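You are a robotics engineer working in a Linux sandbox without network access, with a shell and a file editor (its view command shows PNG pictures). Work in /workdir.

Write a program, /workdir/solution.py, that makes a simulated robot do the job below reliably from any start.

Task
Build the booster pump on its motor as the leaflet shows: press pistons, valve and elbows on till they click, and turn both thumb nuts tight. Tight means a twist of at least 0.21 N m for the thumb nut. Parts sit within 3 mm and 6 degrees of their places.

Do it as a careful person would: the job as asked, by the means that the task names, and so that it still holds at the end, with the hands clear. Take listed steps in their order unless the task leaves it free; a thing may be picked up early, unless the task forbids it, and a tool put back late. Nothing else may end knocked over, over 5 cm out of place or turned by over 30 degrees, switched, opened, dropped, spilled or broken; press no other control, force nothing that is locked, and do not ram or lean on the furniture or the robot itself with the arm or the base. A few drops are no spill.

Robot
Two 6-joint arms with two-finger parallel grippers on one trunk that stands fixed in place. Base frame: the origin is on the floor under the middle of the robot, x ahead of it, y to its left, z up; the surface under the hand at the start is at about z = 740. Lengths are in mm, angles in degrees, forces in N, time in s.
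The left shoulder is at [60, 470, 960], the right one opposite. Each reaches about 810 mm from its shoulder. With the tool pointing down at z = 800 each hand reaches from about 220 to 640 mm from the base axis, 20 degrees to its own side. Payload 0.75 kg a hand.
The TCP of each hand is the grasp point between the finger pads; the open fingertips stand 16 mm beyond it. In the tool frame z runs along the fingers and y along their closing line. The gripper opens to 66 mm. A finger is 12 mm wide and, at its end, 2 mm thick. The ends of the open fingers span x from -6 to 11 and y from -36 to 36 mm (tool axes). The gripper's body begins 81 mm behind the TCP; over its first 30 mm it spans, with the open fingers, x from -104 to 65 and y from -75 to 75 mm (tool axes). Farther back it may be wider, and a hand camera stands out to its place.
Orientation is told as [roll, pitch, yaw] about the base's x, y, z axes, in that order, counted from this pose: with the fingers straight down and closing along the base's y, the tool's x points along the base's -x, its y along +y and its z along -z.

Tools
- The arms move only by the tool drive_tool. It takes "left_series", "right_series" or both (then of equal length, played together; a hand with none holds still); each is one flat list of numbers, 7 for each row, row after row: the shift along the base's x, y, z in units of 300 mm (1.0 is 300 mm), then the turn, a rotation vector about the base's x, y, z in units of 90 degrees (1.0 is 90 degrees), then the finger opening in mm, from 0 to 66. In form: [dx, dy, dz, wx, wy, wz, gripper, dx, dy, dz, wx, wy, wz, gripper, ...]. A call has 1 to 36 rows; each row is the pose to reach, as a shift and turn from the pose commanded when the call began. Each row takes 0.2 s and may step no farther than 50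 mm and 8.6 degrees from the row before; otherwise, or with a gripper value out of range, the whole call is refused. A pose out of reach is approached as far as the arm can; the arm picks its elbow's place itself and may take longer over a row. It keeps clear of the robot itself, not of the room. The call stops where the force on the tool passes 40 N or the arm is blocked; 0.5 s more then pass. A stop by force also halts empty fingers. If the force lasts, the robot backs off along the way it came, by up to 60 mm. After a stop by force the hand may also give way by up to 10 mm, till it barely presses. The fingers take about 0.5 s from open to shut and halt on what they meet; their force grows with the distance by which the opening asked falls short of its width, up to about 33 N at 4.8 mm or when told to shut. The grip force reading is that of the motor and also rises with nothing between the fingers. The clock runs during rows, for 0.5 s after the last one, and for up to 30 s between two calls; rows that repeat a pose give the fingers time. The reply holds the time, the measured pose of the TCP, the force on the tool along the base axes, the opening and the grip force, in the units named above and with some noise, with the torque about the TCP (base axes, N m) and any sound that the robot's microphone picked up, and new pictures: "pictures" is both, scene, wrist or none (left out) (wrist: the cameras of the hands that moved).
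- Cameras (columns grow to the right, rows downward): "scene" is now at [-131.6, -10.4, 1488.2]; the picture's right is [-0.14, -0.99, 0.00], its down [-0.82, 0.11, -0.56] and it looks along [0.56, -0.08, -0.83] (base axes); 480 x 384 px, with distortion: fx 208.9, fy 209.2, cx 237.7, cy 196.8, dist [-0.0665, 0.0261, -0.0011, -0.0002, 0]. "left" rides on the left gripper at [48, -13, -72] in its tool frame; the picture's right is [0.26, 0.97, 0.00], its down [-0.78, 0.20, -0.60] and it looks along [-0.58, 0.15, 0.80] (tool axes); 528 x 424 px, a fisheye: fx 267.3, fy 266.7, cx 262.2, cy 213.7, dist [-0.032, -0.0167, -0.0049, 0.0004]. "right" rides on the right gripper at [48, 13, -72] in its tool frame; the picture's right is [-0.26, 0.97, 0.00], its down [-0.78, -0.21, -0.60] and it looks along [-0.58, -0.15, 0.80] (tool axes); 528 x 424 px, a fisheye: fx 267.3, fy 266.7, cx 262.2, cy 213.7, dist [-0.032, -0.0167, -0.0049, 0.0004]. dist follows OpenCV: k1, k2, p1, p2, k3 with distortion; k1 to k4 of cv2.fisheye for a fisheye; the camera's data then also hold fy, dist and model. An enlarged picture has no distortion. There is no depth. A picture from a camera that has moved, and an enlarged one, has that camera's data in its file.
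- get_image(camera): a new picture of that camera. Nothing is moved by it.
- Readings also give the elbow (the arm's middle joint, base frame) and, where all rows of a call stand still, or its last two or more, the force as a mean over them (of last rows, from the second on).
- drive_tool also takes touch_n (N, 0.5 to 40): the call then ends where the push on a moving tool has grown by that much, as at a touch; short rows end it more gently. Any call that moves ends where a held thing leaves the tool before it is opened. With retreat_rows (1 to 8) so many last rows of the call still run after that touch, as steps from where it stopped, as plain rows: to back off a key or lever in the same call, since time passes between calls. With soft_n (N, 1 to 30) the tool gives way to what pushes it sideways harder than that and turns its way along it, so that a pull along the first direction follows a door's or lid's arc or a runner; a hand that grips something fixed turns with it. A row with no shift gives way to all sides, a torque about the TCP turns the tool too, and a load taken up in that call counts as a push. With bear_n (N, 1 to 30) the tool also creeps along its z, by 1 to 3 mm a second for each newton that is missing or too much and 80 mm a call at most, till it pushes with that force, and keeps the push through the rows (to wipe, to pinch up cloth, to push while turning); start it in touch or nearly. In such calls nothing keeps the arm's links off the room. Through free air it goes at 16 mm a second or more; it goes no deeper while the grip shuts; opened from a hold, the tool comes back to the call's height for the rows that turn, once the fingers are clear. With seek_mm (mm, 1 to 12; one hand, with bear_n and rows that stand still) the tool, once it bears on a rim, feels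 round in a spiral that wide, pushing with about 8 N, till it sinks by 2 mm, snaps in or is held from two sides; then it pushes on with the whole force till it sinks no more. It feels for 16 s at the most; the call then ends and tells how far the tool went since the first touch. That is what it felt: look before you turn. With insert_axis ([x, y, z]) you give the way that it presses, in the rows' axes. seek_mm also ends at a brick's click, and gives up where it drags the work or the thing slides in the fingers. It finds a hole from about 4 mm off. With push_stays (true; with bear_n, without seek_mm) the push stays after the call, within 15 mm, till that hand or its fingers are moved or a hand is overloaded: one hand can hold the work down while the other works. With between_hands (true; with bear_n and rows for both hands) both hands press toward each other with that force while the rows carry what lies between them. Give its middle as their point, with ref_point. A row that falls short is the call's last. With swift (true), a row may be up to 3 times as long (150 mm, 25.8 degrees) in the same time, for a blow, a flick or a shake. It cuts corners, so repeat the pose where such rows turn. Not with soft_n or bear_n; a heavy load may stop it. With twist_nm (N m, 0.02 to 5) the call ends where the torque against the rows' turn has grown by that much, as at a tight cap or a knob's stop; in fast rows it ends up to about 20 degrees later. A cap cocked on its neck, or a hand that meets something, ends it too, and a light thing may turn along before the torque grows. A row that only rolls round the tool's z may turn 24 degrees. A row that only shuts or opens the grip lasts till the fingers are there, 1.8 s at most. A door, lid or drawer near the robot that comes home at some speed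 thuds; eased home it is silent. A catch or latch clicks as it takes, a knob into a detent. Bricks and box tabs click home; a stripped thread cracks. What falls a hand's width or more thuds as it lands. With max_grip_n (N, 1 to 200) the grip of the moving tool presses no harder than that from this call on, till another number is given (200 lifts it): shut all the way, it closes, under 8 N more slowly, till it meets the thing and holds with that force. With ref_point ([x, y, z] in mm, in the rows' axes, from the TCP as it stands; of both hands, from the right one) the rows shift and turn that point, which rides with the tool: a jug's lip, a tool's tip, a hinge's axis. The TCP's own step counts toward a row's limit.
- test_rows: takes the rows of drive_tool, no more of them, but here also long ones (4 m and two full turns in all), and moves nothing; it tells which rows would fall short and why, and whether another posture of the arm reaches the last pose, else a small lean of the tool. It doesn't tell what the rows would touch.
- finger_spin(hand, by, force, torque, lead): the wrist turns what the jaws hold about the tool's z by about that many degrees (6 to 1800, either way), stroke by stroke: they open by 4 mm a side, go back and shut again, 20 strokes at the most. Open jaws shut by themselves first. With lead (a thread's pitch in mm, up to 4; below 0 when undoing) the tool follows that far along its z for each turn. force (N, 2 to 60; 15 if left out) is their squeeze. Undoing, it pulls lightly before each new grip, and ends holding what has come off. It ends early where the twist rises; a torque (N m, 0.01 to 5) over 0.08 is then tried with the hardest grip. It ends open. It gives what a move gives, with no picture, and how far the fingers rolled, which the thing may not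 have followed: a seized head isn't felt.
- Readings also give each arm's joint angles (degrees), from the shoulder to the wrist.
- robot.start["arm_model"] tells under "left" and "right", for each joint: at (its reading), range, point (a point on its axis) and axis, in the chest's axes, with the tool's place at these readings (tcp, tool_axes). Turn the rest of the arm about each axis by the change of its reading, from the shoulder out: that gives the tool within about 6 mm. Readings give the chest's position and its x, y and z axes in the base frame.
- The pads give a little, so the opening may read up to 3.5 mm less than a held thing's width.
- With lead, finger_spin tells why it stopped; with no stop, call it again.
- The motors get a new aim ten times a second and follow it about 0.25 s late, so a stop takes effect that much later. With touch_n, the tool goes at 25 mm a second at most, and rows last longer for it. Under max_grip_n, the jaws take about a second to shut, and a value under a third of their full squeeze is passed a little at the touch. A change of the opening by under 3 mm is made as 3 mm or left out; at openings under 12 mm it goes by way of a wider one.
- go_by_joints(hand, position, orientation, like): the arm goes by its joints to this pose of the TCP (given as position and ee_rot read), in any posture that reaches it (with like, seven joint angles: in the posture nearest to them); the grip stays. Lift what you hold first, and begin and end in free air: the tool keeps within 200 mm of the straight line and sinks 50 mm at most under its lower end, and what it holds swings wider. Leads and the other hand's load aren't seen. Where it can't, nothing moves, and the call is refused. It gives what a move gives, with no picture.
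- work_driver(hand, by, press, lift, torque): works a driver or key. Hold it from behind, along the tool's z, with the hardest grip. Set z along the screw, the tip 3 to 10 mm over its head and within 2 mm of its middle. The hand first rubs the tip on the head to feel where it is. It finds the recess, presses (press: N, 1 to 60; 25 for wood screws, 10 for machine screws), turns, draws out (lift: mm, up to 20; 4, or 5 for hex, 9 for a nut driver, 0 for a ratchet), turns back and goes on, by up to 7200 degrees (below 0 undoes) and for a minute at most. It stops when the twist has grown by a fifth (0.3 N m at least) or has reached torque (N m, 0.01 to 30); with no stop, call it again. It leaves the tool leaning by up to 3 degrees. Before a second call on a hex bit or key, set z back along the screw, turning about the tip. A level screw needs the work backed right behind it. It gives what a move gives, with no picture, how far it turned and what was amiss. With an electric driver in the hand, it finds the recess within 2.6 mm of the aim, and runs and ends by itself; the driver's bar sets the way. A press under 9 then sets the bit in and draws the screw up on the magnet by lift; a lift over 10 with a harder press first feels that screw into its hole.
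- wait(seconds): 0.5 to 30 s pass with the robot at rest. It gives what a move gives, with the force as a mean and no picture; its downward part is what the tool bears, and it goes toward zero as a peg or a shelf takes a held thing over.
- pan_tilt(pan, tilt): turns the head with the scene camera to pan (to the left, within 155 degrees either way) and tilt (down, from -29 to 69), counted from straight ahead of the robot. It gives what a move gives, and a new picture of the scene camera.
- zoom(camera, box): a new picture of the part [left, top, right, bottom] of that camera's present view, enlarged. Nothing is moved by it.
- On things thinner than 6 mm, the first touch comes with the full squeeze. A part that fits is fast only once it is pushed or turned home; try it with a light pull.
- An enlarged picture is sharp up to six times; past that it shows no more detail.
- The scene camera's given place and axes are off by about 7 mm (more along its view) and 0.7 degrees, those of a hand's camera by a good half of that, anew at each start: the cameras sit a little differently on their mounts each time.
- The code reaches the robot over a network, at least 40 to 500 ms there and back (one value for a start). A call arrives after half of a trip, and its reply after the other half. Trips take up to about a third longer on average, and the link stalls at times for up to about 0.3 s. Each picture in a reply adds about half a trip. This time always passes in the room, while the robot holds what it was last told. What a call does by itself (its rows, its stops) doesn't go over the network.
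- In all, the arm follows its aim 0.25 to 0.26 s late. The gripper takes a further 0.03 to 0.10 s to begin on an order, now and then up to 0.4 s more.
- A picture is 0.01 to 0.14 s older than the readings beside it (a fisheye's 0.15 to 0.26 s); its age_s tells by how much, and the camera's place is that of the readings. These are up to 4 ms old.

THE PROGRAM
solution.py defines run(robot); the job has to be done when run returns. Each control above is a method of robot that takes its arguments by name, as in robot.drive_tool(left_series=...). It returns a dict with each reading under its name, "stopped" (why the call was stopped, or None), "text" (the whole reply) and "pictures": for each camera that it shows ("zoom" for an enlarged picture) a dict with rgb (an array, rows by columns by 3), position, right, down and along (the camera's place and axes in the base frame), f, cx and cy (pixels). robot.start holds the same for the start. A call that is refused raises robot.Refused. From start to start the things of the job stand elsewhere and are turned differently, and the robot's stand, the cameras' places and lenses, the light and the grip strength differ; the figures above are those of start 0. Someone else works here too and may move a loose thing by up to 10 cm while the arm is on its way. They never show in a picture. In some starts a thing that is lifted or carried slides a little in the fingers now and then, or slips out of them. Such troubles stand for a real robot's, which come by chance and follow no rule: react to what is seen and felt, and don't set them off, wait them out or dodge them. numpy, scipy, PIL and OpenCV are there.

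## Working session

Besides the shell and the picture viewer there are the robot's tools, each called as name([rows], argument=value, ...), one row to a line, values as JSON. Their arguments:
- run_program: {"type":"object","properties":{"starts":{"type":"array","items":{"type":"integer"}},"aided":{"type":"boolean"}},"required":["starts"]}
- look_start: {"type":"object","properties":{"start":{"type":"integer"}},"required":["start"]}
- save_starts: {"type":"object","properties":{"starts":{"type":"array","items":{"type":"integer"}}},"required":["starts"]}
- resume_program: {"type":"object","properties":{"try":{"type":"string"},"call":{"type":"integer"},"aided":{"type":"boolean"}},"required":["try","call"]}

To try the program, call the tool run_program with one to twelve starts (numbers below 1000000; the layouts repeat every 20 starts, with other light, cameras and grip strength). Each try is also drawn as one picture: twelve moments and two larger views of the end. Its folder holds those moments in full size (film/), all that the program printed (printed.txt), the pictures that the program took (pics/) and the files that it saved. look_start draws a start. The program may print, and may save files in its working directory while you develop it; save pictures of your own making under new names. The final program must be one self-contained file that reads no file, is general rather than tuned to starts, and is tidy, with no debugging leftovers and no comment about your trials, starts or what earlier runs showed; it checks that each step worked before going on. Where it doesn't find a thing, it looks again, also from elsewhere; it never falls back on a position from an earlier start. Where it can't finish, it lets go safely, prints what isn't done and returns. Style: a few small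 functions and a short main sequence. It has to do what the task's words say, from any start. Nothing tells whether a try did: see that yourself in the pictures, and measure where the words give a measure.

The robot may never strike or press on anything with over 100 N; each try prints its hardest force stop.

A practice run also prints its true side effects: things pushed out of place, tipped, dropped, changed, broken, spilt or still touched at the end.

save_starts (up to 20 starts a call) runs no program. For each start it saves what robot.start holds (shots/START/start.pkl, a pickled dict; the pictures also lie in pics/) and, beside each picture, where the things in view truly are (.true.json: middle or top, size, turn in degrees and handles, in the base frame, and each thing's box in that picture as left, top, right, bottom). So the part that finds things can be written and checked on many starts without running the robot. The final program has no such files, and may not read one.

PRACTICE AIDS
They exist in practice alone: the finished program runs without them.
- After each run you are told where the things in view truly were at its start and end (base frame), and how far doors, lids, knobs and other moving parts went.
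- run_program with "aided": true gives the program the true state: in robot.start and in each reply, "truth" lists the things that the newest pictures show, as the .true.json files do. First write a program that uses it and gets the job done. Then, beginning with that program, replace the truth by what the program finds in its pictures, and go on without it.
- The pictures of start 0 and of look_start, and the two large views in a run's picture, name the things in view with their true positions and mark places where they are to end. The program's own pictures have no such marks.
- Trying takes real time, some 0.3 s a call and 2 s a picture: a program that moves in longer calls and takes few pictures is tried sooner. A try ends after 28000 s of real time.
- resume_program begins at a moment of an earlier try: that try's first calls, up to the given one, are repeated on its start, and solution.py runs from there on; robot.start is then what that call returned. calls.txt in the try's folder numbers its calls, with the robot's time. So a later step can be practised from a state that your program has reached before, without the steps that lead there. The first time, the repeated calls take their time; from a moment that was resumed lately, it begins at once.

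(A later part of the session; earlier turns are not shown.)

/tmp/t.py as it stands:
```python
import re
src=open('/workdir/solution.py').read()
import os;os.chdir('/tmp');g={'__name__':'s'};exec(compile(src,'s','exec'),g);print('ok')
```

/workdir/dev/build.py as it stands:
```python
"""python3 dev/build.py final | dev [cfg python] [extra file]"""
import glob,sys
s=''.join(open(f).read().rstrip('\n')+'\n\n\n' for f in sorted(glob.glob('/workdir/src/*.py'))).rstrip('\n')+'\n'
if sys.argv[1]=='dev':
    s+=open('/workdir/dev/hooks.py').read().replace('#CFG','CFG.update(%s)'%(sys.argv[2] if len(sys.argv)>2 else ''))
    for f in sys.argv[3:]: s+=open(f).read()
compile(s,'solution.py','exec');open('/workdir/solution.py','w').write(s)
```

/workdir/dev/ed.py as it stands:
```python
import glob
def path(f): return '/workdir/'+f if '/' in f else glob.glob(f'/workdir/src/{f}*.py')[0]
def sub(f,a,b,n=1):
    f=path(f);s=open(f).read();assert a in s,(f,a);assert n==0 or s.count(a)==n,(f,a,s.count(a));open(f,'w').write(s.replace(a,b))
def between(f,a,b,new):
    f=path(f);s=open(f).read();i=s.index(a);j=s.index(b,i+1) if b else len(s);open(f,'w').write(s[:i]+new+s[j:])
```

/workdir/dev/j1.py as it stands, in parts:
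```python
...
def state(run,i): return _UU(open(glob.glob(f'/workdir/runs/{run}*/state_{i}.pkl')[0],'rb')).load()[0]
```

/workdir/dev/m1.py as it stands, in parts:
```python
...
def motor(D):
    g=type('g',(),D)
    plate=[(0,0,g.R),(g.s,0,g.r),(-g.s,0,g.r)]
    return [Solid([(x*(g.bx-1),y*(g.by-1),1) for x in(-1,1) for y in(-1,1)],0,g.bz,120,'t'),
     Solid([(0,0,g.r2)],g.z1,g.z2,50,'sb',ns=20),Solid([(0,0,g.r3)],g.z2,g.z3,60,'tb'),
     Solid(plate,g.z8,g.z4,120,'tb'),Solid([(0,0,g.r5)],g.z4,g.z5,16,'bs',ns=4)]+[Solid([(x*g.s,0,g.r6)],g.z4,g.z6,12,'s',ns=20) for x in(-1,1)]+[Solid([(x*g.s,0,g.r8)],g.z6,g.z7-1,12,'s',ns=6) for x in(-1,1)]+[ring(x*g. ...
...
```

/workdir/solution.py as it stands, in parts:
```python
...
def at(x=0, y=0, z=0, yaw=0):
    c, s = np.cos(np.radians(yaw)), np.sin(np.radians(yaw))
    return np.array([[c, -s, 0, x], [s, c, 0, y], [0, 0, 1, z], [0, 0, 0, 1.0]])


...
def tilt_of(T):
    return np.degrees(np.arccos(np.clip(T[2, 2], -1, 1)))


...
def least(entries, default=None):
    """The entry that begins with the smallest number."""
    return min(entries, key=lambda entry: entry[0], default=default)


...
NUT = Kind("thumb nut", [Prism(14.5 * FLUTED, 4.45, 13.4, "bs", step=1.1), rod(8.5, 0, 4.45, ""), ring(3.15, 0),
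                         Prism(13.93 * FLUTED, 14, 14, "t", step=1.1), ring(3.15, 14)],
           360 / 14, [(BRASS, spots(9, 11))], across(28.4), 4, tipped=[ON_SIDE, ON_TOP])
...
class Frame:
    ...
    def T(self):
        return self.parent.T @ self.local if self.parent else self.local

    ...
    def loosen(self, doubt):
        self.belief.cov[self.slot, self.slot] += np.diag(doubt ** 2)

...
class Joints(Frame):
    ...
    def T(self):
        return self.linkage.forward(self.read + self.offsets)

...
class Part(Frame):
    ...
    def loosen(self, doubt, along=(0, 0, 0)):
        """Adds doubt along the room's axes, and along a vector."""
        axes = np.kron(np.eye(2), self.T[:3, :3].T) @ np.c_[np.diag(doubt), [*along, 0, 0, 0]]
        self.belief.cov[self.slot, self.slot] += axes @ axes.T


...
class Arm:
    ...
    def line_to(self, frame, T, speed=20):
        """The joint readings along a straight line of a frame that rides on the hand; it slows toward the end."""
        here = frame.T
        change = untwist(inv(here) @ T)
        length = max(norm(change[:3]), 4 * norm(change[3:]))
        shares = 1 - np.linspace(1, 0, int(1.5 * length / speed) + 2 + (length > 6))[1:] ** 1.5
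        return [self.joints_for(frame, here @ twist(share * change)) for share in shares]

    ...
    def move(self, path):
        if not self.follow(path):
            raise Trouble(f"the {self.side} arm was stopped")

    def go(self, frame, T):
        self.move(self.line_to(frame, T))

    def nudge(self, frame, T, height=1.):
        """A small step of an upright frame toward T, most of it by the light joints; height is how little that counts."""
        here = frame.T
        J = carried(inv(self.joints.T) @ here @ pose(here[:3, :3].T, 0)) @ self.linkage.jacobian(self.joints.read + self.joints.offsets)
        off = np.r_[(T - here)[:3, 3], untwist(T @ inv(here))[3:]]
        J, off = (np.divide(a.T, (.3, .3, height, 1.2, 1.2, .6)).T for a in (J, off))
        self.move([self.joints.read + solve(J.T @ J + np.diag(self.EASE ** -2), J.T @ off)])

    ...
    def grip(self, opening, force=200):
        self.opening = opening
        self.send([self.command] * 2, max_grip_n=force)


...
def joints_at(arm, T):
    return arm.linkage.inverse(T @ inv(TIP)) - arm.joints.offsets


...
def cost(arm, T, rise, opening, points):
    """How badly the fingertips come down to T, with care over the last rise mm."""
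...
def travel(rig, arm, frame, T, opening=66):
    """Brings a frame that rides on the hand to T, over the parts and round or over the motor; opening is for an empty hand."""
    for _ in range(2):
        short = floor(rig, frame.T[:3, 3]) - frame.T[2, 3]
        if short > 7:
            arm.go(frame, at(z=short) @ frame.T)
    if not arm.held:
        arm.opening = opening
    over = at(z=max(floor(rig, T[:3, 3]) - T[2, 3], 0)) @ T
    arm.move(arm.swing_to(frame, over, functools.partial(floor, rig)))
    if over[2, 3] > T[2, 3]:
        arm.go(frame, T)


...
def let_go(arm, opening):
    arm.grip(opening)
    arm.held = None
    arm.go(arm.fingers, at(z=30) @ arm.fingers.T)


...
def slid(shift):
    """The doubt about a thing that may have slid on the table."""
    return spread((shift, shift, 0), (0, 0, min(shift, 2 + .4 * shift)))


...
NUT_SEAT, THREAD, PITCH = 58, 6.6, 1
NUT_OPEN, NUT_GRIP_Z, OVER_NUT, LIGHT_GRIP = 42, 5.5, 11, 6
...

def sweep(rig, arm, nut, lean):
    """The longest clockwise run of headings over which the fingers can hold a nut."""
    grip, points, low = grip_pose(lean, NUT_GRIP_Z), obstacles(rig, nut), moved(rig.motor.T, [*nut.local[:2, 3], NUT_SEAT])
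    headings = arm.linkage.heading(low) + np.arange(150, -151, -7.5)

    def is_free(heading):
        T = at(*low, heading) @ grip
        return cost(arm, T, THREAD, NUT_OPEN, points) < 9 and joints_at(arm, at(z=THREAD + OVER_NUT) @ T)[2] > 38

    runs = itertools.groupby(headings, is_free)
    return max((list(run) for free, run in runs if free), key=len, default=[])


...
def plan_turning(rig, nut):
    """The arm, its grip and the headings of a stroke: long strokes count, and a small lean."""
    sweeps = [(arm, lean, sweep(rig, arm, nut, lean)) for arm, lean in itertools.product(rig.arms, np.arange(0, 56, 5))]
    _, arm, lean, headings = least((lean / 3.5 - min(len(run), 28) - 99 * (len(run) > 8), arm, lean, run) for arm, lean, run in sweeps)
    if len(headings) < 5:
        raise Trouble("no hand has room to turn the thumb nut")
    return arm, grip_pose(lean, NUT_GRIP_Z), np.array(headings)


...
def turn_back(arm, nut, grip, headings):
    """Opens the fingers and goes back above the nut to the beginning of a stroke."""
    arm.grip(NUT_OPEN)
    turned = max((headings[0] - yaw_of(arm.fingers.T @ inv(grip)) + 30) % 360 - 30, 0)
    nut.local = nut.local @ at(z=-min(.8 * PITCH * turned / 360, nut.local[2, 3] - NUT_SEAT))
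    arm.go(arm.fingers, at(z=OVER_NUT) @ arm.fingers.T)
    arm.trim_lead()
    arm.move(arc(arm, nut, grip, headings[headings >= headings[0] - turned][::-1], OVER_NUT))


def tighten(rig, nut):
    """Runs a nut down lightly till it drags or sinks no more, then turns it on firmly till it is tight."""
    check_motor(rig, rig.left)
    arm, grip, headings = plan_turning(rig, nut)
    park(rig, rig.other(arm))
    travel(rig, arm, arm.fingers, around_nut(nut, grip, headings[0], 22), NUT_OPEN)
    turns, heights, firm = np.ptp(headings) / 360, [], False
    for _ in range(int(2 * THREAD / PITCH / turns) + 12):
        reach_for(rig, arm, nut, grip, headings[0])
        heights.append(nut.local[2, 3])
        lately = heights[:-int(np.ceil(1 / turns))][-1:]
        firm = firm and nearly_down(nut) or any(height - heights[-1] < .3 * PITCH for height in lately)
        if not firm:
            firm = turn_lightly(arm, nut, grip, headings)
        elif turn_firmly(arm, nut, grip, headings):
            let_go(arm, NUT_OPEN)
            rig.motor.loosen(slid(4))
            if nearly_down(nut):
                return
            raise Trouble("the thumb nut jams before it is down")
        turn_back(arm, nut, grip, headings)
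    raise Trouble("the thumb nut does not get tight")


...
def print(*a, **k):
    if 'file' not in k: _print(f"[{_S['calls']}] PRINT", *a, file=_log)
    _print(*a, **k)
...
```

```bash
cd /workdir; cat > /tmp/e.py <<'E'
from ed import *
sub('j','''def sweep(rig, arm, nut, lean):
    """The longest clockwise run of headings over which the fingers can hold a nut."""''','''def sweep(rig, arm, nut, lean, bend):
    """The longest clockwise run of headings over which the fingers can hold a nut, with the elbow bent at least so much."""''')
sub('j','''return cost(arm, T, THREAD, NUT_OPEN, points) < 9 and joints_at(arm, at(z=THREAD + OVER_NUT) @ T)[2] > 38''',
 '''return joints_at(arm, at(z=THREAD + OVER_NUT) @ T)[2] > bend and cost(arm, T, THREAD, NUT_OPEN, points) < 9''')
sub('j','''long strokes count, and a small lean."""
    sweeps = [(arm, lean, sweep(rig, arm, nut, lean)) for arm, lean in itertools.product(rig.arms, np.arange(0, 56, 5))]
    _, arm, lean, headings = least((lean / 3.5 - min(len(run), 28) - 99 * (len(run) > 8), arm, lean, run) for arm, lean, run in sweeps)
''','''long strokes count, a small lean and a well bent elbow."""
    ways = itertools.product(rig.arms, np.arange(0, 56, 5), (38, 45))
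    sweeps = [(lean / 3.5 - bend, arm, lean, sweep(rig, arm, nut, lean, bend)) for arm, lean, bend in ways]
    _, arm, lean, headings = least((own - min(len(run), 28) - 99 * (len(run) > 8), arm, lean, run) for own, arm, lean, run in sweeps)
''')
sub('j','''    arm.go(arm.fingers, at(z=OVER_NUT) @ arm.fingers.T)
''','''    arm.lift(arm.fingers, OVER_NUT)
''')
sub('j','''            let_go(arm, NUT_OPEN)
            rig.motor.loosen(slid(4))
''','''            print(f"A thumb nut resists with {arm.twist:.2f} N m.")
            let_go(arm, NUT_OPEN)
            rig.motor.loosen(slid(4))
''')
sub('f','''    def nudge(self, frame, T, height=1.):''','''    def lift(self, frame, height):
        """Raises a frame that rides on the hand: straight up, or by the shoulder alone where that would stretch the arm."""
        path, joints = self.line_to(frame, at(z=height) @ frame.T), self.joints.read
        if path[-1][2] < 28:
            turn = np.degrees(height / norm((frame.T[:3, 3] - self.linkage.shoulder)[:2]))
            path = np.linspace(joints, joints - [0, turn, 0, 0, 0, 0], len(path) + 1)[1:]
        self.move(path)

    def nudge(self, frame, T, height=1.):''')
sub('h','''            arm.go(frame, at(z=short) @ frame.T)
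''','''            arm.lift(frame, short)
''')
sub('i','''    arm.held = None
    arm.go(arm.fingers, at(z=30) @ arm.fingers.T)
''','''    arm.held = None
    arm.lift(arm.fingers, 30)
''')
sub('i','''    arm.go(arm.fingers, at(z=30) @ arm.fingers.T)
    arm.grip(66)''','''    arm.lift(arm.fingers, 30)
    arm.grip(66)''')
E
dev/py /tmp/e.py; diff -r /tmp/src_v11 src | grep -c '^[<>]'
cat > /tmp/q3.py <<'E'
from j1 import *
import sys, gc
for run in sys.argv[1:]:
    rig=state(run,14); s=run[-3:]
    for nut in [p for p in rig.parts if p.kind is NUT]:
        t=time.time(); arm,grip,h=plan_turning(rig,nut); s+=f' | {arm.side[0]} lean {180-tilt_of(grip):.0f} n {len(h)} {time.time()-t:.1f}s'
    print(s,flush=True)
    if run==sys.argv[1]:
        arm=rig.right; out=[]; arm.move=lambda p: out.append(p)
        for q in ((40,56,24,30,87,-54),(40,40,60,30,60,-54)):
            arm.joints.read=np.array(q,float); a=arm.fingers.T; arm.lift(arm.fingers,30); arm.joints.read=out[-1][-1]; print(len(out[-1]),out[-1][-1],(arm.fingers.T-a)[:3,3])
    del rig; gc.collect()
E
(timeout 100 dev/py /tmp/q3.py 044_start144 044_start145 044_start150 044_start152 044_start157 044_start159 043_start135 043_start138 > /tmp/a.txt 2>&1 &) ; timeout 100 dev/py /tmp/q3.py 045_start169 045_start160 045_start161 045_start162 045_start163 045_start166 045_start171 045_start173 045_start174; cat /tmp/a.txt
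python3 dev/build.py final; python3 /tmp/t.py; wc -l solution.py; head -30 solution.py; grep -n "#" solution.py; grep -nE "open\(|truth|pickle|imwrite|LOG" solution.py
```

```text
30
169 | r lean 0 n 41 5.3s | r lean 40 n 17 2.9s
4 [ 40.    53.23  24.    30.    87.   -54.  ] [ 0.62  0.56 29.78]
4 [ 40.    38.9   56.2   29.09  64.55 -51.96] [ 0. -0. 30.]
160 | r lean 30 n 17 3.3s | l lean 0 n 41 5.9s
161 | r lean 40 n 17 2.5s | l lean 0 n 41 4.9s
162 | r lean 0 n 41 4.8s | r lean 25 n 17 2.3s
163 | l lean 40 n 15 2.2s | l lean 15 n 21 3.9s
166 | r lean 35 n 13 1.2s | r lean 40 n 15 2.1s
171 | r lean 0 n 41 6.2s | r lean 20 n 19 3.8s
173 | r lean 0 n 41 4.4s | r lean 25 n 19 2.3s
174 | r lean 25 n 17 2.7s | l lean 5 n 23 4.3s
144 | r lean 20 n 21 3.0s | r lean 35 n 15 2.5s
4 [ 40.    53.26  24.    30.    87.   -54.  ] [ 0.51  0.48 29.78]
4 [ 40.    38.94  56.12  29.03  64.59 -51.94] [-0. -0. 30.]
145 | r lean 40 n 15 1.7s | l lean 45 n 15 1.5s
150 | r lean 0 n 41 4.5s | r lean 40 n 17 2.2s
152 | r lean 15 n 19 2.5s | r lean 40 n 13 1.0s
157 | r lean 0 n 41 2.9s | r lean 30 n 17 1.7s
159 | r lean 10 n 21 2.8s | r lean 30 n 19 2.0s
135 | r lean 30 n 15 1.7s | r lean 45 n 9 0.7s
138 | r lean 0 n 41 5.2s | r lean 20 n 19 2.7s
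ok
1906 solution.py
"""Builds the booster pump on its motor in the order of the leaflet.

The parts are found by fitting their outlines to enlarged pictures. One Kalman filter holds
their poses together with the errors of the arms and the cameras. Lengths are in mm, angles
in degrees, forces in N.
"""
import collections
import functools
import itertools

import cv2
import numpy as np
from numpy.linalg import inv, norm, solve
from scipy.spatial import ConvexHull, KDTree
from scipy.spatial.transform import Rotation


class Trouble(Exception):
    """A step did not work."""


# ---------------------------------------------------------------- poses

def pose(rotation, position):
    T = np.eye(4)
    T[:3, :3], T[:3, 3] = rotation, position
    return T


def at(x=0, y=0, z=0, yaw=0):
22:# ---------------------------------------------------------------- poses
104:# ---------------------------------------------------------------- shapes
216:# ---------------------------------------------------------------- the parts and the gripper
348:# ---------------------------------------------------------------- the arm's joints
402:# ---------------------------------------------------------------- where things are
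535:# ---------------------------------------------------------------- pictures
757:# ---------------------------------------------------------------- cameras and arms
962:# ---------------------------------------------------------------- seeing
1222:# ---------------------------------------------------------------- planning
1386:# ---------------------------------------------------------------- picking and putting down
1504:# ---------------------------------------------------------------- fitting parts
1691:# ---------------------------------------------------------------- turning the nuts
1832:# ---------------------------------------------------------------- the job
```

```bash
cd /workdir; rm -rf /tmp/src_v12; cp -r src /tmp/src_v12; cp solution.py /tmp/solution_v12_final.py; df -h /workdir | tail -1; free -m | head -2; pgrep -af python | head
```

```text
/dev/vda        252G   52G   30G  64% /
               total        used        free      shared  buff/cache   available
Mem:            3984         385        2033          13        1815        3599
```

run_program(starts=[184,185,187,190,192,195,196,197,198,199], aided=false)

```text
start 184: the program ran to its end; ended at 1801 s after 1310 calls; force stops 0; side effects: none; picture: runs/046_start184/film.png
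truly, at the start (base frame, mm): pump motor middle [478.0, -48.0, 832.0], turned 93.0 degrees; cam bearing middle [459.0, -257.0, 750.0], turned 0.0 degrees; wobble plate middle [597.0, -295.0, 752.0], turned 0.0 degrees; drive housing middle [429.0, 317.0, 754.0], turned 1.0 degrees; diaphragm middle [430.0, 213.0, 756.0], turned 1.0 degrees; valve plate middle [555.0, 319.0, 754.0], turned 1.0 degrees; head gasket middle [556.0, 215.0, 753.0], turned 1.0 degrees; pump head middle [567.0, -221.0, 762.0], turned 0.0 degrees; piston middle [409.0, -205.0, 749.0], turned -90.0 degrees; piston middle [409.0, -257.0, 749.0], turned -90.0 degrees; piston middle [409.0, -309.0, 749.0], turned -90.0 degrees; piston middle [409.0, -361.0, 749.0], turned -90.0 degrees; outlet valve middle [459.0, -205.0, 750.0], turned -90.0 degrees; thumb nut middle [459.0, -309.0, 751.0], turned 90.0 degrees; pump elbow middle [522.0, -300.0, 761.0], turned -90.0 degrees; thumb nut middle [459.0, -361.0, 751.0], turned 90.0 degrees
truly, at the end (base frame, mm): pump motor middle [478.0, -49.0, 832.0], turned 93.0 degrees; drive housing middle [478.0, -49.0, 862.0], turned 93.0 degrees; diaphragm middle [479.0, -49.0, 876.0], turned 93.0 degrees; valve plate middle [479.0, -49.0, 885.0], turned -87.0 degrees; head gasket middle [478.0, -49.0, 892.0], turned -86.0 degrees; pump head middle [478.0, -49.0, 911.0], turned 93.0 degrees; piston middle [490.0, -59.0, 880.0], turned -26.0 degrees; piston middle [489.0, -37.0, 880.0], turned -11.0 degrees; piston middle [468.0, -61.0, 880.0], turned -87.0 degrees; piston middle [467.0, -39.0, 880.0], turned -11.0 degrees; thumb nut middle [475.0, -7.0, 918.0], turned 152.0 degrees; pump elbow middle [461.0, -41.0, 934.0], turned 93.0 degrees;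 thumb nut middle [480.0, -90.0, 918.0], turned 92.0 degrees; pump elbow middle [495.0, -39.0, 934.0], turned 94.0 degrees; pump fittings tray middle [507.0, -284.0, 748.0], turned -90.0 degrees; pump plate tray middle [492.0, 266.0, 748.0], turned -90.0 degrees
Trouble: the pump head is not where it was.
A thumb nut resists with 0.48 N m.
A thumb nut resists with 0.39 N m.
The pump is built.

start 185: the program ran to its end; ended at 2293 s after 1755 calls; force stops 0; side effects: none; picture: runs/046_start185/film.png
truly, at the start (base frame, mm): pump motor middle [525.0, -2.0, 832.0], turned 80.0 degrees; cam bearing middle [469.0, -264.0, 750.0], turned -3.0 degrees; wobble plate middle [605.0, -309.0, 752.0], turned -3.0 degrees; drive housing middle [441.0, 342.0, 754.0], turned -1.0 degrees; diaphragm middle [439.0, 238.0, 756.0], turned -1.0 degrees; valve plate middle [567.0, 340.0, 754.0], turned -1.0 degrees; head gasket middle [565.0, 236.0, 753.0], turned -1.0 degrees; pump head middle [578.0, -234.0, 762.0], turned -3.0 degrees; piston middle [421.0, -209.0, 749.0], turned -93.0 degrees; piston middle [419.0, -261.0, 749.0], turned -93.0 degrees; piston middle [416.0, -313.0, 749.0], turned -93.0 degrees; piston middle [413.0, -365.0, 749.0], turned -93.0 degrees; outlet valve middle [471.0, -212.0, 750.0], turned -93.0 degrees; thumb nut middle [466.0, -316.0, 751.0], turned 87.0 degrees; pump elbow middle [529.0, -310.0, 761.0], turned -93.0 degrees; thumb nut middle [463.0, -368.0, 751.0], turned 87.0 degrees
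truly, at the end (base frame, mm): pump motor middle [531.0, -13.0, 832.0], turned 72.0 degrees; cam bearing middle [531.0, -12.0, 858.0], turned 99.0 degrees; drive housing middle [532.0, -13.0, 862.0], turned 73.0 degrees; diaphragm middle [532.0, -12.0, 876.0], turned -107.0 degrees; valve plate middle [532.0, -13.0, 885.0], turned -107.0 degrees; head gasket middle [532.0, -13.0, 892.0], turned 72.0 degrees; pump head middle [532.0, -13.0, 911.0], turned 73.0 degrees; piston middle [525.0, 2.0, 880.0], turned -2.0 degrees; piston middle [546.0, -5.0, 880.0], turned 42.0 degrees; piston middle [518.0, -20.0, 880.0], turned -11.0 degrees; piston middle [539.0, -26.0, 880.0], turned 31.0 degrees; outlet valve middle [532.0, -13.0, 896.0], turned -21.0 degrees; thumb nut middle [544.0, 27.0, 918.0], turned -149.0 degrees; pump elbow middle [551.0, -9.0, 934.0], turned 73.0 degrees; thumb nut middle [519.0, -53.0, 918.0], turned -8.0 degrees; pump elbow middle [519.0, 1.0, 934.0], turned 71.0 degrees
Trouble: the wobble plate is not where it was.
Trouble: the head gasket has tipped in the fingers.
Trouble: the head gasket slipped out of the fingers.
Trouble: the head gasket sits too far askew in the fingers.
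Trouble: the head gasket slipped out of the fingers.
A thumb nut resists with 0.47 N m.
A thumb nut resists with 0.39 N m.
The pump is built.

start 187: the program ran to its end; ended at 803 s after 678 calls; force stops 1, the hardest at 42 N; side effects: none; picture: runs/046_start187/film.png
truly, at the start (base frame, mm): pump motor middle [475.0, 16.0, 832.0], turned -105.0 degrees; cam bearing middle [401.0, -263.0, 750.0], turned 1.0 degrees; wobble plate middle [540.0, -298.0, 752.0], turned 1.0 degrees; drive housing middle [362.0, 319.0, 754.0], turned 5.0 degrees; diaphragm middle [370.0, 215.0, 756.0], turned 5.0 degrees; valve plate middle [488.0, 329.0, 754.0], turned 5.0 degrees; head gasket middle [496.0, 225.0, 753.0], turned 5.0 degrees; pump head middle [509.0, -225.0, 762.0], turned 1.0 degrees; piston middle [350.0, -212.0, 749.0], turned -89.0 degrees; piston middle [351.0, -264.0, 749.0], turned -89.0 degrees; piston middle [352.0, -316.0, 749.0], turned -89.0 degrees; piston middle [353.0, -368.0, 749.0], turned -89.0 degrees; outlet valve middle [400.0, -211.0, 750.0], turned -89.0 degrees; thumb nut middle [402.0, -315.0, 751.0], turned 91.0 degrees; pump elbow middle [465.0, -305.0, 761.0], turned -89.0 degrees; thumb nut middle [403.0, -367.0, 751.0], turned 91.0 degrees
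truly, at the end (base frame, mm): pump motor middle [475.0, 16.0, 832.0], turned -105.0 degrees; cam bearing middle [475.0, 16.0, 858.0], turned -27.0 degrees; drive housing middle [475.0, 15.0, 862.0], turned 75.0 degrees; diaphragm middle [475.0, 16.0, 877.0], turned 75.0 degrees; valve plate middle [476.0, 16.0, 885.0], turned -105.0 degrees; head gasket middle [468.0, 10.0, 920.0], turned -106.0 degrees; pump head middle [481.0, -236.0, 762.0], turned 2.0 degrees; piston middle [489.0, 24.0, 880.0], turned 31.0 degrees; piston middle [462.0, 8.0, 880.0], turned -14.0 degrees; piston middle [468.0, 30.0, 880.0], turned 50.0 degrees; piston middle [483.0, 3.0, 880.0], turned 34.0 degrees; outlet valve middle [475.0, 16.0, 897.0], turned -30.0 degrees; thumb nut middle [402.0, -315.0, 751.0], turned 91.0 degrees; pump elbow middle [465.0, -304.0, 761.0], turned -89.0 degrees; thumb nut middle [403.0, -367.0, 751.0], turned 91.0 degrees; pump elbow middle [496.0, -362.0, 761.0], turned -89.0 degrees
Trouble: the head gasket is not on the pump.
Trouble: the head gasket is not to be seen.
Trouble: there is no way to grip the head gasket.
Trouble: there is no way to grip the head gasket.
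Trouble: there is no way to grip the head gasket.
Trouble: there is no way to grip the head gasket.
Not done: head gasket, pump head, thumb nut, thumb nut, elbow, elbow.

start 190: the program ran to its end; ended at 1726 s after 1335 calls; force stops 0; side effects: none; picture: runs/046_start190/film.png
truly, at the start (base frame, mm): pump motor middle [440.0, -27.0, 832.0], turned -160.0 degrees; cam bearing middle [360.0, -313.0, 750.0], turned 4.0 degrees; wobble plate middle [500.0, -342.0, 752.0], turned 4.0 degrees; drive housing middle [337.0, 293.0, 754.0], turned -6.0 degrees; diaphragm middle [325.0, 190.0, 756.0], turned -6.0 degrees; valve plate middle [462.0, 279.0, 754.0], turned -6.0 degrees; head gasket middle [450.0, 176.0, 753.0], turned -6.0 degrees; pump head middle [466.0, -270.0, 762.0], turned 4.0 degrees; piston middle [307.0, -264.0, 749.0], turned -86.0 degrees; piston middle [310.0, -316.0, 749.0], turned -86.0 degrees; piston middle [314.0, -368.0, 749.0], turned -86.0 degrees; piston middle [317.0, -420.0, 749.0], turned -86.0 degrees; outlet valve middle [357.0, -261.0, 750.0], turned -86.0 degrees; thumb nut middle [364.0, -364.0, 751.0], turned 94.0 degrees; pump elbow middle [426.0, -351.0, 761.0], turned -86.0 degrees; thumb nut middle [367.0, -416.0, 751.0], turned 94.0 degrees
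truly, at the end (base frame, mm): pump motor middle [439.0, -30.0, 832.0], turned -159.0 degrees; cam bearing middle [439.0, -30.0, 858.0], turned 40.0 degrees; wobble plate middle [439.0, -30.0, 864.0], turned 22.0 degrees; drive housing middle [440.0, -29.0, 862.0], turned -159.0 degrees; diaphragm middle [440.0, -29.0, 876.0], turned 21.0 degrees; valve plate middle [440.0, -29.0, 885.0], turned 21.0 degrees; head gasket middle [440.0, -30.0, 892.0], turned 21.0 degrees; pump head middle [439.0, -29.0, 911.0], turned 21.0 degrees; piston middle [425.0, -23.0, 880.0], turned 0.0 degrees; piston middle [446.0, -15.0, 880.0], turned -20.0 degrees; piston middle [433.0, -43.0, 880.0], turned 26.0 degrees; outlet valve middle [440.0, -29.0, 896.0], turned -33.0 degrees; thumb nut middle [479.0, -15.0, 918.0], turned 168.0 degrees; pump elbow middle [437.0, -48.0, 934.0], turned -159.0 degrees; thumb nut middle [400.0, -44.0, 918.0], turned 172.0 degrees; pump elbow middle [425.0, -17.0, 934.0], turned -159.0 degrees
Trouble: the diaphragm sits too far askew in the fingers.
A thumb nut resists with 0.39 N m.
A thumb nut resists with 0.46 N m.
The pump is built.

start 192: the program ran to its end; ended at 2082 s after 1429 calls; force stops 0; side effects: none; picture: runs/046_start192/film.png
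truly, at the start (base frame, mm): pump motor middle [519.0, -68.0, 832.0], turned 20.0 degrees; cam bearing middle [467.0, -259.0, 750.0], turned -2.0 degrees; wobble plate middle [603.0, -303.0, 752.0], turned -2.0 degrees; drive housing middle [434.0, 341.0, 754.0], turned -2.0 degrees; diaphragm middle [430.0, 237.0, 756.0], turned -2.0 degrees; valve plate middle [560.0, 336.0, 754.0], turned -2.0 degrees; head gasket middle [556.0, 232.0, 753.0], turned -2.0 degrees; pump head middle [577.0, -228.0, 762.0], turned -2.0 degrees; piston middle [419.0, -205.0, 749.0], turned -92.0 degrees; piston middle [417.0, -257.0, 749.0], turned -92.0 degrees; piston middle [415.0, -309.0, 749.0], turned -92.0 degrees; piston middle [413.0, -361.0, 749.0], turned -92.0 degrees; outlet valve middle [469.0, -207.0, 750.0], turned -92.0 degrees; thumb nut middle [465.0, -311.0, 751.0], turned 88.0 degrees; pump elbow middle [528.0, -305.0, 761.0], turned -92.0 degrees; thumb nut middle [463.0, -363.0, 751.0], turned 88.0 degrees
truly, at the end (base frame, mm): pump motor middle [519.0, -70.0, 832.0], turned 18.0 degrees; wobble plate middle [519.0, -70.0, 864.0], turned 19.0 degrees; drive housing middle [519.0, -70.0, 862.0], turned -162.0 degrees; diaphragm middle [519.0, -70.0, 876.0], turned -162.0 degrees; valve plate middle [519.0, -70.0, 885.0], turned -162.0 degrees; head gasket middle [519.0, -71.0, 892.0], turned 18.0 degrees; pump head middle [519.0, -71.0, 911.0], turned 18.0 degrees; piston middle [505.0, -63.0, 880.0], turned -27.0 degrees; piston middle [512.0, -84.0, 880.0], turned -165.0 degrees; thumb nut middle [479.0, -83.0, 918.0], turned 32.0 degrees; pump elbow middle [533.0, -84.0, 934.0], turned 19.0 degrees; thumb nut middle [559.0, -57.0, 918.0], turned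 3.0 degrees; pump elbow middle [522.0, -52.0, 934.0], turned 18.0 degrees; pump fittings tray middle [508.0, -290.0, 748.0], turned -93.0 degrees; pump plate tray middle [494.0, 289.0, 748.0], turned -91.0 degrees; red tea towel middle [736.0, 475.0, 762.0], its own corners [[777.0, 457.0, 741.0], [831.0, 388.0, 784.0], [676.0, 451.0, 741.0], [737.0, 592.0, 741.0]], 21% lying open
Trouble: the pump head is not where it was.
A thumb nut resists with 0.44 N m.
A thumb nut resists with 0.40 N m.
The pump is built.

start 195: the program ran to its end; ended at 2609 s after 1682 calls; force stops 0; side effects: none; picture: runs/046_start195/film.png
truly, at the start (base frame, mm): pump motor middle [541.0, -32.0, 832.0], turned -151.0 degrees; cam bearing middle [511.0, -304.0, 750.0], turned 4.0 degrees; wobble plate middle [651.0, -333.0, 752.0], turned 4.0 degrees; drive housing middle [489.0, 296.0, 754.0], turned -6.0 degrees; diaphragm middle [477.0, 193.0, 756.0], turned -6.0 degrees; valve plate middle [614.0, 282.0, 754.0], turned -6.0 degrees; head gasket middle [602.0, 178.0, 753.0], turned -6.0 degrees; pump head middle [617.0, -261.0, 762.0], turned 4.0 degrees; piston middle [458.0, -255.0, 749.0], turned -86.0 degrees; piston middle [461.0, -307.0, 749.0], turned -86.0 degrees; piston middle [465.0, -359.0, 749.0], turned -86.0 degrees; piston middle [468.0, -411.0, 749.0], turned -86.0 degrees; outlet valve middle [508.0, -252.0, 750.0], turned -86.0 degrees; thumb nut middle [515.0, -355.0, 751.0], turned 94.0 degrees; pump elbow middle [577.0, -342.0, 761.0], turned -86.0 degrees; thumb nut middle [518.0, -407.0, 751.0], turned 94.0 degrees
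truly, at the end (base frame, mm): pump motor middle [540.0, -32.0, 832.0], turned -151.0 degrees; cam bearing middle [540.0, -32.0, 858.0], turned 63.0 degrees; drive housing middle [540.0, -32.0, 862.0], turned -151.0 degrees; diaphragm middle [540.0, -31.0, 876.0], turned 29.0 degrees; valve plate middle [540.0, -32.0, 885.0], turned -151.0 degrees; head gasket middle [540.0, -33.0, 892.0], turned 29.0 degrees; pump head middle [540.0, -32.0, 911.0], turned 30.0 degrees; piston middle [545.0, -16.0, 880.0], turned 6.0 degrees; piston middle [525.0, -27.0, 880.0], turned -117.0 degrees; piston middle [555.0, -36.0, 880.0], turned 19.0 degrees; piston middle [536.0, -46.0, 880.0], turned -147.0 degrees; outlet valve middle [540.0, -32.0, 896.0], turned -31.0 degrees; thumb nut middle [503.0, -52.0, 918.0], turned 38.0 degrees; pump elbow middle [523.0, -22.0, 934.0], turned -150.0 degrees; thumb nut middle [577.0, -11.0, 918.0], turned 2.0 degrees; pump elbow middle [540.0, -51.0, 934.0], turned -150.0 degrees
Trouble: there is no place to put the valve plate down.
Trouble: the pump head is not where it was.
A thumb nut resists with 0.43 N m.
A thumb nut resists with 0.40 N m.
The pump is built.

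start 196: the program ran to its end; ended at 2013 s after 1347 calls; force stops 0; side effects: none; picture: runs/046_start196/film.png
truly, at the start (base frame, mm): pump motor middle [510.0, -30.0, 832.0], turned 91.0 degrees; cam bearing middle [409.0, -318.0, 750.0], turned -2.0 degrees; wobble plate middle [545.0, -360.0, 752.0], turned -2.0 degrees; drive housing middle [375.0, 284.0, 754.0], turned 0.0 degrees; diaphragm middle [375.0, 180.0, 756.0], turned 0.0 degrees; valve plate middle [501.0, 283.0, 754.0], turned 0.0 degrees; head gasket middle [501.0, 179.0, 753.0], turned 0.0 degrees; pump head middle [518.0, -285.0, 762.0], turned -2.0 degrees; piston middle [360.0, -264.0, 749.0], turned -92.0 degrees; piston middle [359.0, -316.0, 749.0], turned -92.0 degrees; piston middle [357.0, -368.0, 749.0], turned -92.0 degrees; piston middle [356.0, -420.0, 749.0], turned -92.0 degrees; outlet valve middle [410.0, -266.0, 750.0], turned -92.0 degrees; thumb nut middle [407.0, -370.0, 751.0], turned 88.0 degrees; pump elbow middle [470.0, -363.0, 761.0], turned -92.0 degrees; thumb nut middle [406.0, -422.0, 751.0], turned 88.0 degrees
truly, at the end (base frame, mm): pump motor middle [510.0, -30.0, 832.0], turned 91.0 degrees; cam bearing middle [510.0, -30.0, 858.0], turned 7.0 degrees; drive housing middle [510.0, -30.0, 862.0], turned 91.0 degrees; diaphragm middle [510.0, -30.0, 876.0], turned -89.0 degrees; valve plate middle [511.0, -30.0, 885.0], turned 91.0 degrees; head gasket middle [510.0, -30.0, 892.0], turned -89.0 degrees; pump head middle [510.0, -29.0, 911.0], turned 91.0 degrees; piston middle [521.0, -41.0, 880.0], turned -135.0 degrees; piston middle [521.0, -19.0, 880.0], turned 88.0 degrees; piston middle [499.0, -41.0, 880.0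], turned 0.0 degrees; outlet valve middle [511.0, -30.0, 896.0], turned -138.0 degrees; thumb nut middle [510.0, -72.0, 918.0], turned 42.0 degrees; pump elbow middle [527.0, -20.0, 934.0], turned 89.0 degrees; thumb nut middle [510.0, 12.0, 918.0], turned -19.0 degrees; pump elbow middle [493.0, -20.0, 934.0], turned 90.0 degrees; pump fittings tray middle [454.0, -346.0, 748.0], turned -92.0 degrees
A thumb nut resists with 0.42 N m.
A thumb nut resists with 0.39 N m.
The pump is built.

start 197: the program ran to its end; ended at 2312 s after 1428 calls; force stops 0; side effects: none; picture: runs/046_start197/film.png
truly, at the start (base frame, mm): pump motor middle [532.0, -151.0, 832.0], turned 92.0 degrees; cam bearing middle [458.0, -363.0, 750.0], turned 3.0 degrees; wobble plate middle [598.0, -394.0, 752.0], turned 3.0 degrees; drive housing middle [411.0, 210.0, 754.0], turned 12.0 degrees; diaphragm middle [434.0, 108.0, 756.0], turned 12.0 degrees; valve plate middle [534.0, 237.0, 754.0], turned 12.0 degrees; head gasket middle [557.0, 136.0, 753.0], turned 12.0 degrees; pump head middle [564.0, -321.0, 762.0], turned 3.0 degrees; piston middle [406.0, -314.0, 749.0], turned -87.0 degrees; piston middle [409.0, -366.0, 749.0], turned -87.0 degrees; piston middle [411.0, -418.0, 749.0], turned -87.0 degrees; piston middle [414.0, -470.0, 749.0], turned -87.0 degrees; outlet valve middle [456.0, -311.0, 750.0], turned -87.0 degrees; thumb nut middle [461.0, -415.0, 751.0], turned 93.0 degrees; pump elbow middle [524.0, -403.0, 761.0], turned -87.0 degrees; thumb nut middle [464.0, -467.0, 751.0], turned 93.0 degrees
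truly, at the end (base frame, mm): pump motor middle [531.0, -151.0, 832.0], turned 92.0 degrees; cam bearing middle [531.0, -151.0, 858.0], turned 77.0 degrees; drive housing middle [531.0, -151.0, 862.0], turned -88.0 degrees; diaphragm middle [531.0, -150.0, 876.0], turned -88.0 degrees; valve plate middle [531.0, -151.0, 885.0], turned -88.0 degrees; head gasket middle [531.0, -150.0, 892.0], turned 92.0 degrees; pump head middle [531.0, -150.0, 911.0], turned 92.0 degrees; piston middle [520.0, -162.0, 880.0], turned -131.0 degrees; piston middle [519.0, -140.0, 880.0], turned -71.0 degrees; piston middle [541.0, -139.0, 880.0], turned -10.0 degrees; piston middle [542.0, -161.0, 880.0], turned -61.0 degrees; outlet valve middle [531.0, -151.0, 896.0], turned -71.0 degrees; thumb nut middle [533.0, -193.0, 918.0], turned 119.0 degrees; pump elbow middle [548.0, -141.0, 934.0], turned 92.0 degrees; thumb nut middle [530.0, -109.0, 918.0], turned 155.0 degrees; pump elbow middle [514.0, -142.0, 934.0], turned 92.0 degrees
Trouble: the head gasket slipped out of the fingers.
Trouble: the head gasket slipped out of the fingers.
A thumb nut resists with 0.43 N m.
A thumb nut resists with 0.42 N m.
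The pump is built.

start 198: the program ran to its end; ended at 1585 s after 1082 calls; force stops 0; side effects: none; picture: runs/046_start198/film.png
truly, at the start (base frame, mm): pump motor middle [424.0, -68.0, 832.0], turned 4.0 degrees; cam bearing middle [347.0, -314.0, 750.0], turned 0.0 degrees; wobble plate middle [485.0, -352.0, 752.0], turned 0.0 degrees; drive housing middle [347.0, 273.0, 754.0], turned -5.0 degrees; diaphragm middle [338.0, 170.0, 756.0], turned -5.0 degrees; valve plate middle [472.0, 263.0, 754.0], turned -5.0 degrees; head gasket middle [464.0, 159.0, 753.0], turned -5.0 degrees; pump head middle [455.0, -278.0, 762.0], turned 0.0 degrees; piston middle [297.0, -262.0, 749.0], turned -90.0 degrees; piston middle [297.0, -314.0, 749.0], turned -90.0 degrees; piston middle [297.0, -366.0, 749.0], turned -90.0 degrees; piston middle [297.0, -418.0, 749.0], turned -90.0 degrees; outlet valve middle [347.0, -262.0, 750.0], turned -90.0 degrees; thumb nut middle [347.0, -366.0, 751.0], turned 90.0 degrees; pump elbow middle [410.0, -357.0, 761.0], turned -90.0 degrees; thumb nut middle [347.0, -418.0, 751.0], turned 90.0 degrees
truly, at the end (base frame, mm): pump motor middle [424.0, -69.0, 832.0], turned 4.0 degrees; cam bearing middle [424.0, -68.0, 858.0], turned -40.0 degrees; drive housing middle [424.0, -68.0, 862.0], turned -176.0 degrees; diaphragm middle [424.0, -68.0, 876.0], turned 4.0 degrees; valve plate middle [424.0, -68.0, 885.0], turned 4.0 degrees; head gasket middle [424.0, -68.0, 892.0], turned 4.0 degrees; pump head middle [424.0, -69.0, 911.0], turned 4.0 degrees; piston middle [434.0, -56.0, 880.0], turned -86.0 degrees; piston middle [414.0, -80.0, 880.0], turned -81.0 degrees; piston middle [412.0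, -58.0, 880.0], turned -40.0 degrees; piston middle [436.0, -78.0, 880.0], turned -32.0 degrees; outlet valve middle [424.0, -68.0, 896.0], turned -54.0 degrees; thumb nut middle [465.0, -65.0, 918.0], turned 33.0 degrees; pump elbow middle [434.0, -86.0, 934.0], turned 4.0 degrees; thumb nut middle [382.0, -72.0, 918.0], turned 19.0 degrees; pump elbow middle [432.0, -52.0, 934.0], turned 5.0 degrees
Trouble: the piston is not where it was.
A thumb nut resists with 0.40 N m.
A thumb nut resists with 0.41 N m.
The pump is built.

start 199: the program ran to its end; ended at 2037 s after 1218 calls; force stops 0; side effects: none; picture: runs/046_start199/film.png
truly, at the start (base frame, mm): pump motor middle [526.0, -144.0, 832.0], turned -76.0 degrees; cam bearing middle [461.0, -352.0, 750.0], turned 3.0 degrees; wobble plate middle [601.0, -382.0, 752.0], turned 3.0 degrees; drive housing middle [403.0, 222.0, 754.0], turned 3.0 degrees; diaphragm middle [409.0, 119.0, 756.0], turned 3.0 degrees; valve plate middle [529.0, 229.0, 754.0], turned 3.0 degrees; head gasket middle [535.0, 125.0, 753.0], turned 3.0 degrees; pump head middle [567.0, -310.0, 762.0], turned 3.0 degrees; piston middle [408.0, -303.0, 749.0], turned -87.0 degrees; piston middle [411.0, -354.0, 749.0], turned -87.0 degrees; piston middle [414.0, -406.0, 749.0], turned -87.0 degrees; piston middle [417.0, -458.0, 749.0], turned -87.0 degrees; outlet valve middle [458.0, -300.0, 750.0], turned -87.0 degrees; thumb nut middle [464.0, -404.0, 751.0], turned 93.0 degrees; pump elbow middle [526.0, -391.0, 761.0], turned -87.0 degrees; thumb nut middle [467.0, -456.0, 751.0], turned 93.0 degrees
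truly, at the end (base frame, mm): pump motor middle [526.0, -144.0, 832.0], turned -77.0 degrees; cam bearing middle [526.0, -144.0, 858.0], turned 90.0 degrees; drive housing middle [526.0, -144.0, 862.0], turned -77.0 degrees; diaphragm middle [526.0, -144.0, 876.0], turned -77.0 degrees; valve plate middle [527.0, -144.0, 885.0], turned -77.0 degrees; head gasket middle [526.0, -145.0, 892.0], turned 103.0 degrees; pump head middle [526.0, -145.0, 911.0], turned 104.0 degrees; piston middle [513.0, -136.0, 880.0], turned 0.0 degrees; piston middle [539.0, -153.0, 880.0], turned 0.0 degrees; piston middle [518.0, -157.0, 880.0], turned -104.0 degrees; piston middle [534.0, -131.0, 880.0], turned 15.0 degrees; outlet valve middle [527.0, -144.0, 896.0], turned -88.0 degrees; thumb nut middle [536.0, -185.0, 918.0], turned 48.0 degrees; pump elbow middle [545.0, -150.0, 934.0], turned -77.0 degrees; thumb nut middle [516.0, -104.0, 918.0], turned 143.0 degrees; pump elbow middle [512.0, -158.0, 934.0], turned -76.0 degrees
A thumb nut resists with 0.41 N m.
A thumb nut resists with 0.39 N m.
The pump is built.
```

```bash
cd /workdir; ls runs/046_start187 runs/046_start187/film; ls runs/046_start187/pics | tail -60 | tr '\n' ' '; grep -n "" runs/046_start187/calls.txt | sed -n '560,640p' | cut -c1-170
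```

```text
runs/046_start187:
calls.txt
film
film.png
pics
printed.txt
solution.py

runs/046_start187/film:
00_0s.png
01_54s.png
02_97s.png
03_125s.png
04_157s.png
05_199s.png
06_275s.png
07_346s.png
08_427s.png
09_526s.png
10_721s.png
11_803s.png
685_zoom.json 685_zoom.png 687_zoom.json 687_zoom.png 688_zoom.json 688_zoom.png 689_zoom.json 689_zoom.png 690_zoom.json 690_zoom.png 691_zoom.json 691_zoom.png 692_zoom.json 692_zoom.png 693_zoom.json 693_zoom.png 694_zoom.json 694_zoom.png 695_zoom.json 695_zoom.png 698_zoom.json 698_zoom.png 699_zoom.json 699_zoom.png 700_zoom.json 700_zoom.png 701_zoom.json 701_zoom.png 702_zoom.json 702_zoom.png 703_zoom.json 703_zoom.png 704_zoom.json 704_zoom.png 705_zoom.json 705_zoom.png 706_zoom.json 706_zoom.png 708_zoom.json 708_zoom.png 709_zoom.json 709_zoom.png 710_zoom.json 710_zoom.png 711_zoom.json 711_zoom.png 712_zoom.json 712_zoom.png 713_zoom.json 713_zoom.png 714_zoom.json 714_zoom.png 715_zoom.json 715_zoom.png 716_zoom.json 716_zoom.png 721_zoom.json 721_zoom.png 722_zoom.json 722_zoom.png 560:560 631.8 s zoom
561:561 631.9 s zoom
562:562 633.5 s drive_tool
563:563 634.6 s drive_tool
564:564 636.1 s drive_tool
565:565 636.2 s zoom
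566:566 636.4 s zoom
567:567 636.5 s zoom
568:568 640.9 s drive_tool
569:569 641.0 s zoom
570:570 641.1 s zoom
571:571 641.8 s zoom
572:572 642.0 s zoom
573:573 646.6 s drive_tool
574:574 647.4 s drive_tool
575:575 648.2 s drive_tool
576:576 649.0 s drive_tool
577:577 649.8 s drive_tool
578:578 650.6 s drive_tool
579:579 651.4 s drive_tool
580:580 652.2 s drive_tool
581:581 653.0 s drive_tool
582:582 653.8 s drive_tool
583:583 654.5 s drive_tool
584:584 655.3 s drive_tool
585:585 656.1 s drive_tool
586:586 656.9 s drive_tool
587:587 657.9 s drive_tool
588:588 658.7 s drive_tool
589:589 659.9 s drive_tool
590:590 660.7 s drive_tool
591:591 662.0 s drive_tool
592:592 663.4 s drive_tool
593:593 663.5 s zoom
594:594 663.7 s zoom
595:595 666.6 s drive_tool
596:596 670.8 s drive_tool
597:597 670.9 s zoom
598:598 671.0 s zoom
599:599 671.8 s zoom
600:600 671.9 s zoom
601:601 676.6 s drive_tool
602:602 681.0 s drive_tool
603:603 685.0 s drive_tool
604:604 685.1 s zoom
605:605 689.8 s drive_tool
606:606 689.9 s zoom
607:607 690.0 s zoom
608:608 690.7 s zoom
609:609 690.8 s zoom
610:610 691.4 s zoom
611:611 691.6 s zoom
612:612 712.9 s drive_tool
613:613 717.2 s drive_tool
614:614 717.3 s zoom
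615:615 717.5 s zoom
616:616 717.6 s zoom
617:617 717.7 s zoom
618:618 717.9 s zoom
619:619 718.0 s zoom
620:620 718.1 s zoom
621:621 718.3 s zoom
622:622 721.5 s pan_tilt
623:623 721.6 s zoom
624:624 721.7 s zoom
625:625 721.9 s zoom
626:626 722.0 s zoom
627:627 722.1 s zoom
628:628 722.2 s zoom
629:629 722.4 s zoom
630:630 722.5 s zoom
631:631 727.2 s drive_tool
632:632 727.2 s zoom
633:633 727.4 s zoom
634:634 727.5 s zoom
635:635 727.6 s zoom
636:636 727.8 s zoom
637:637 727.9 s zoom
638:638 728.1 s zoom
639:639 728.2 s zoom
640:640 728.3 s zoom
```

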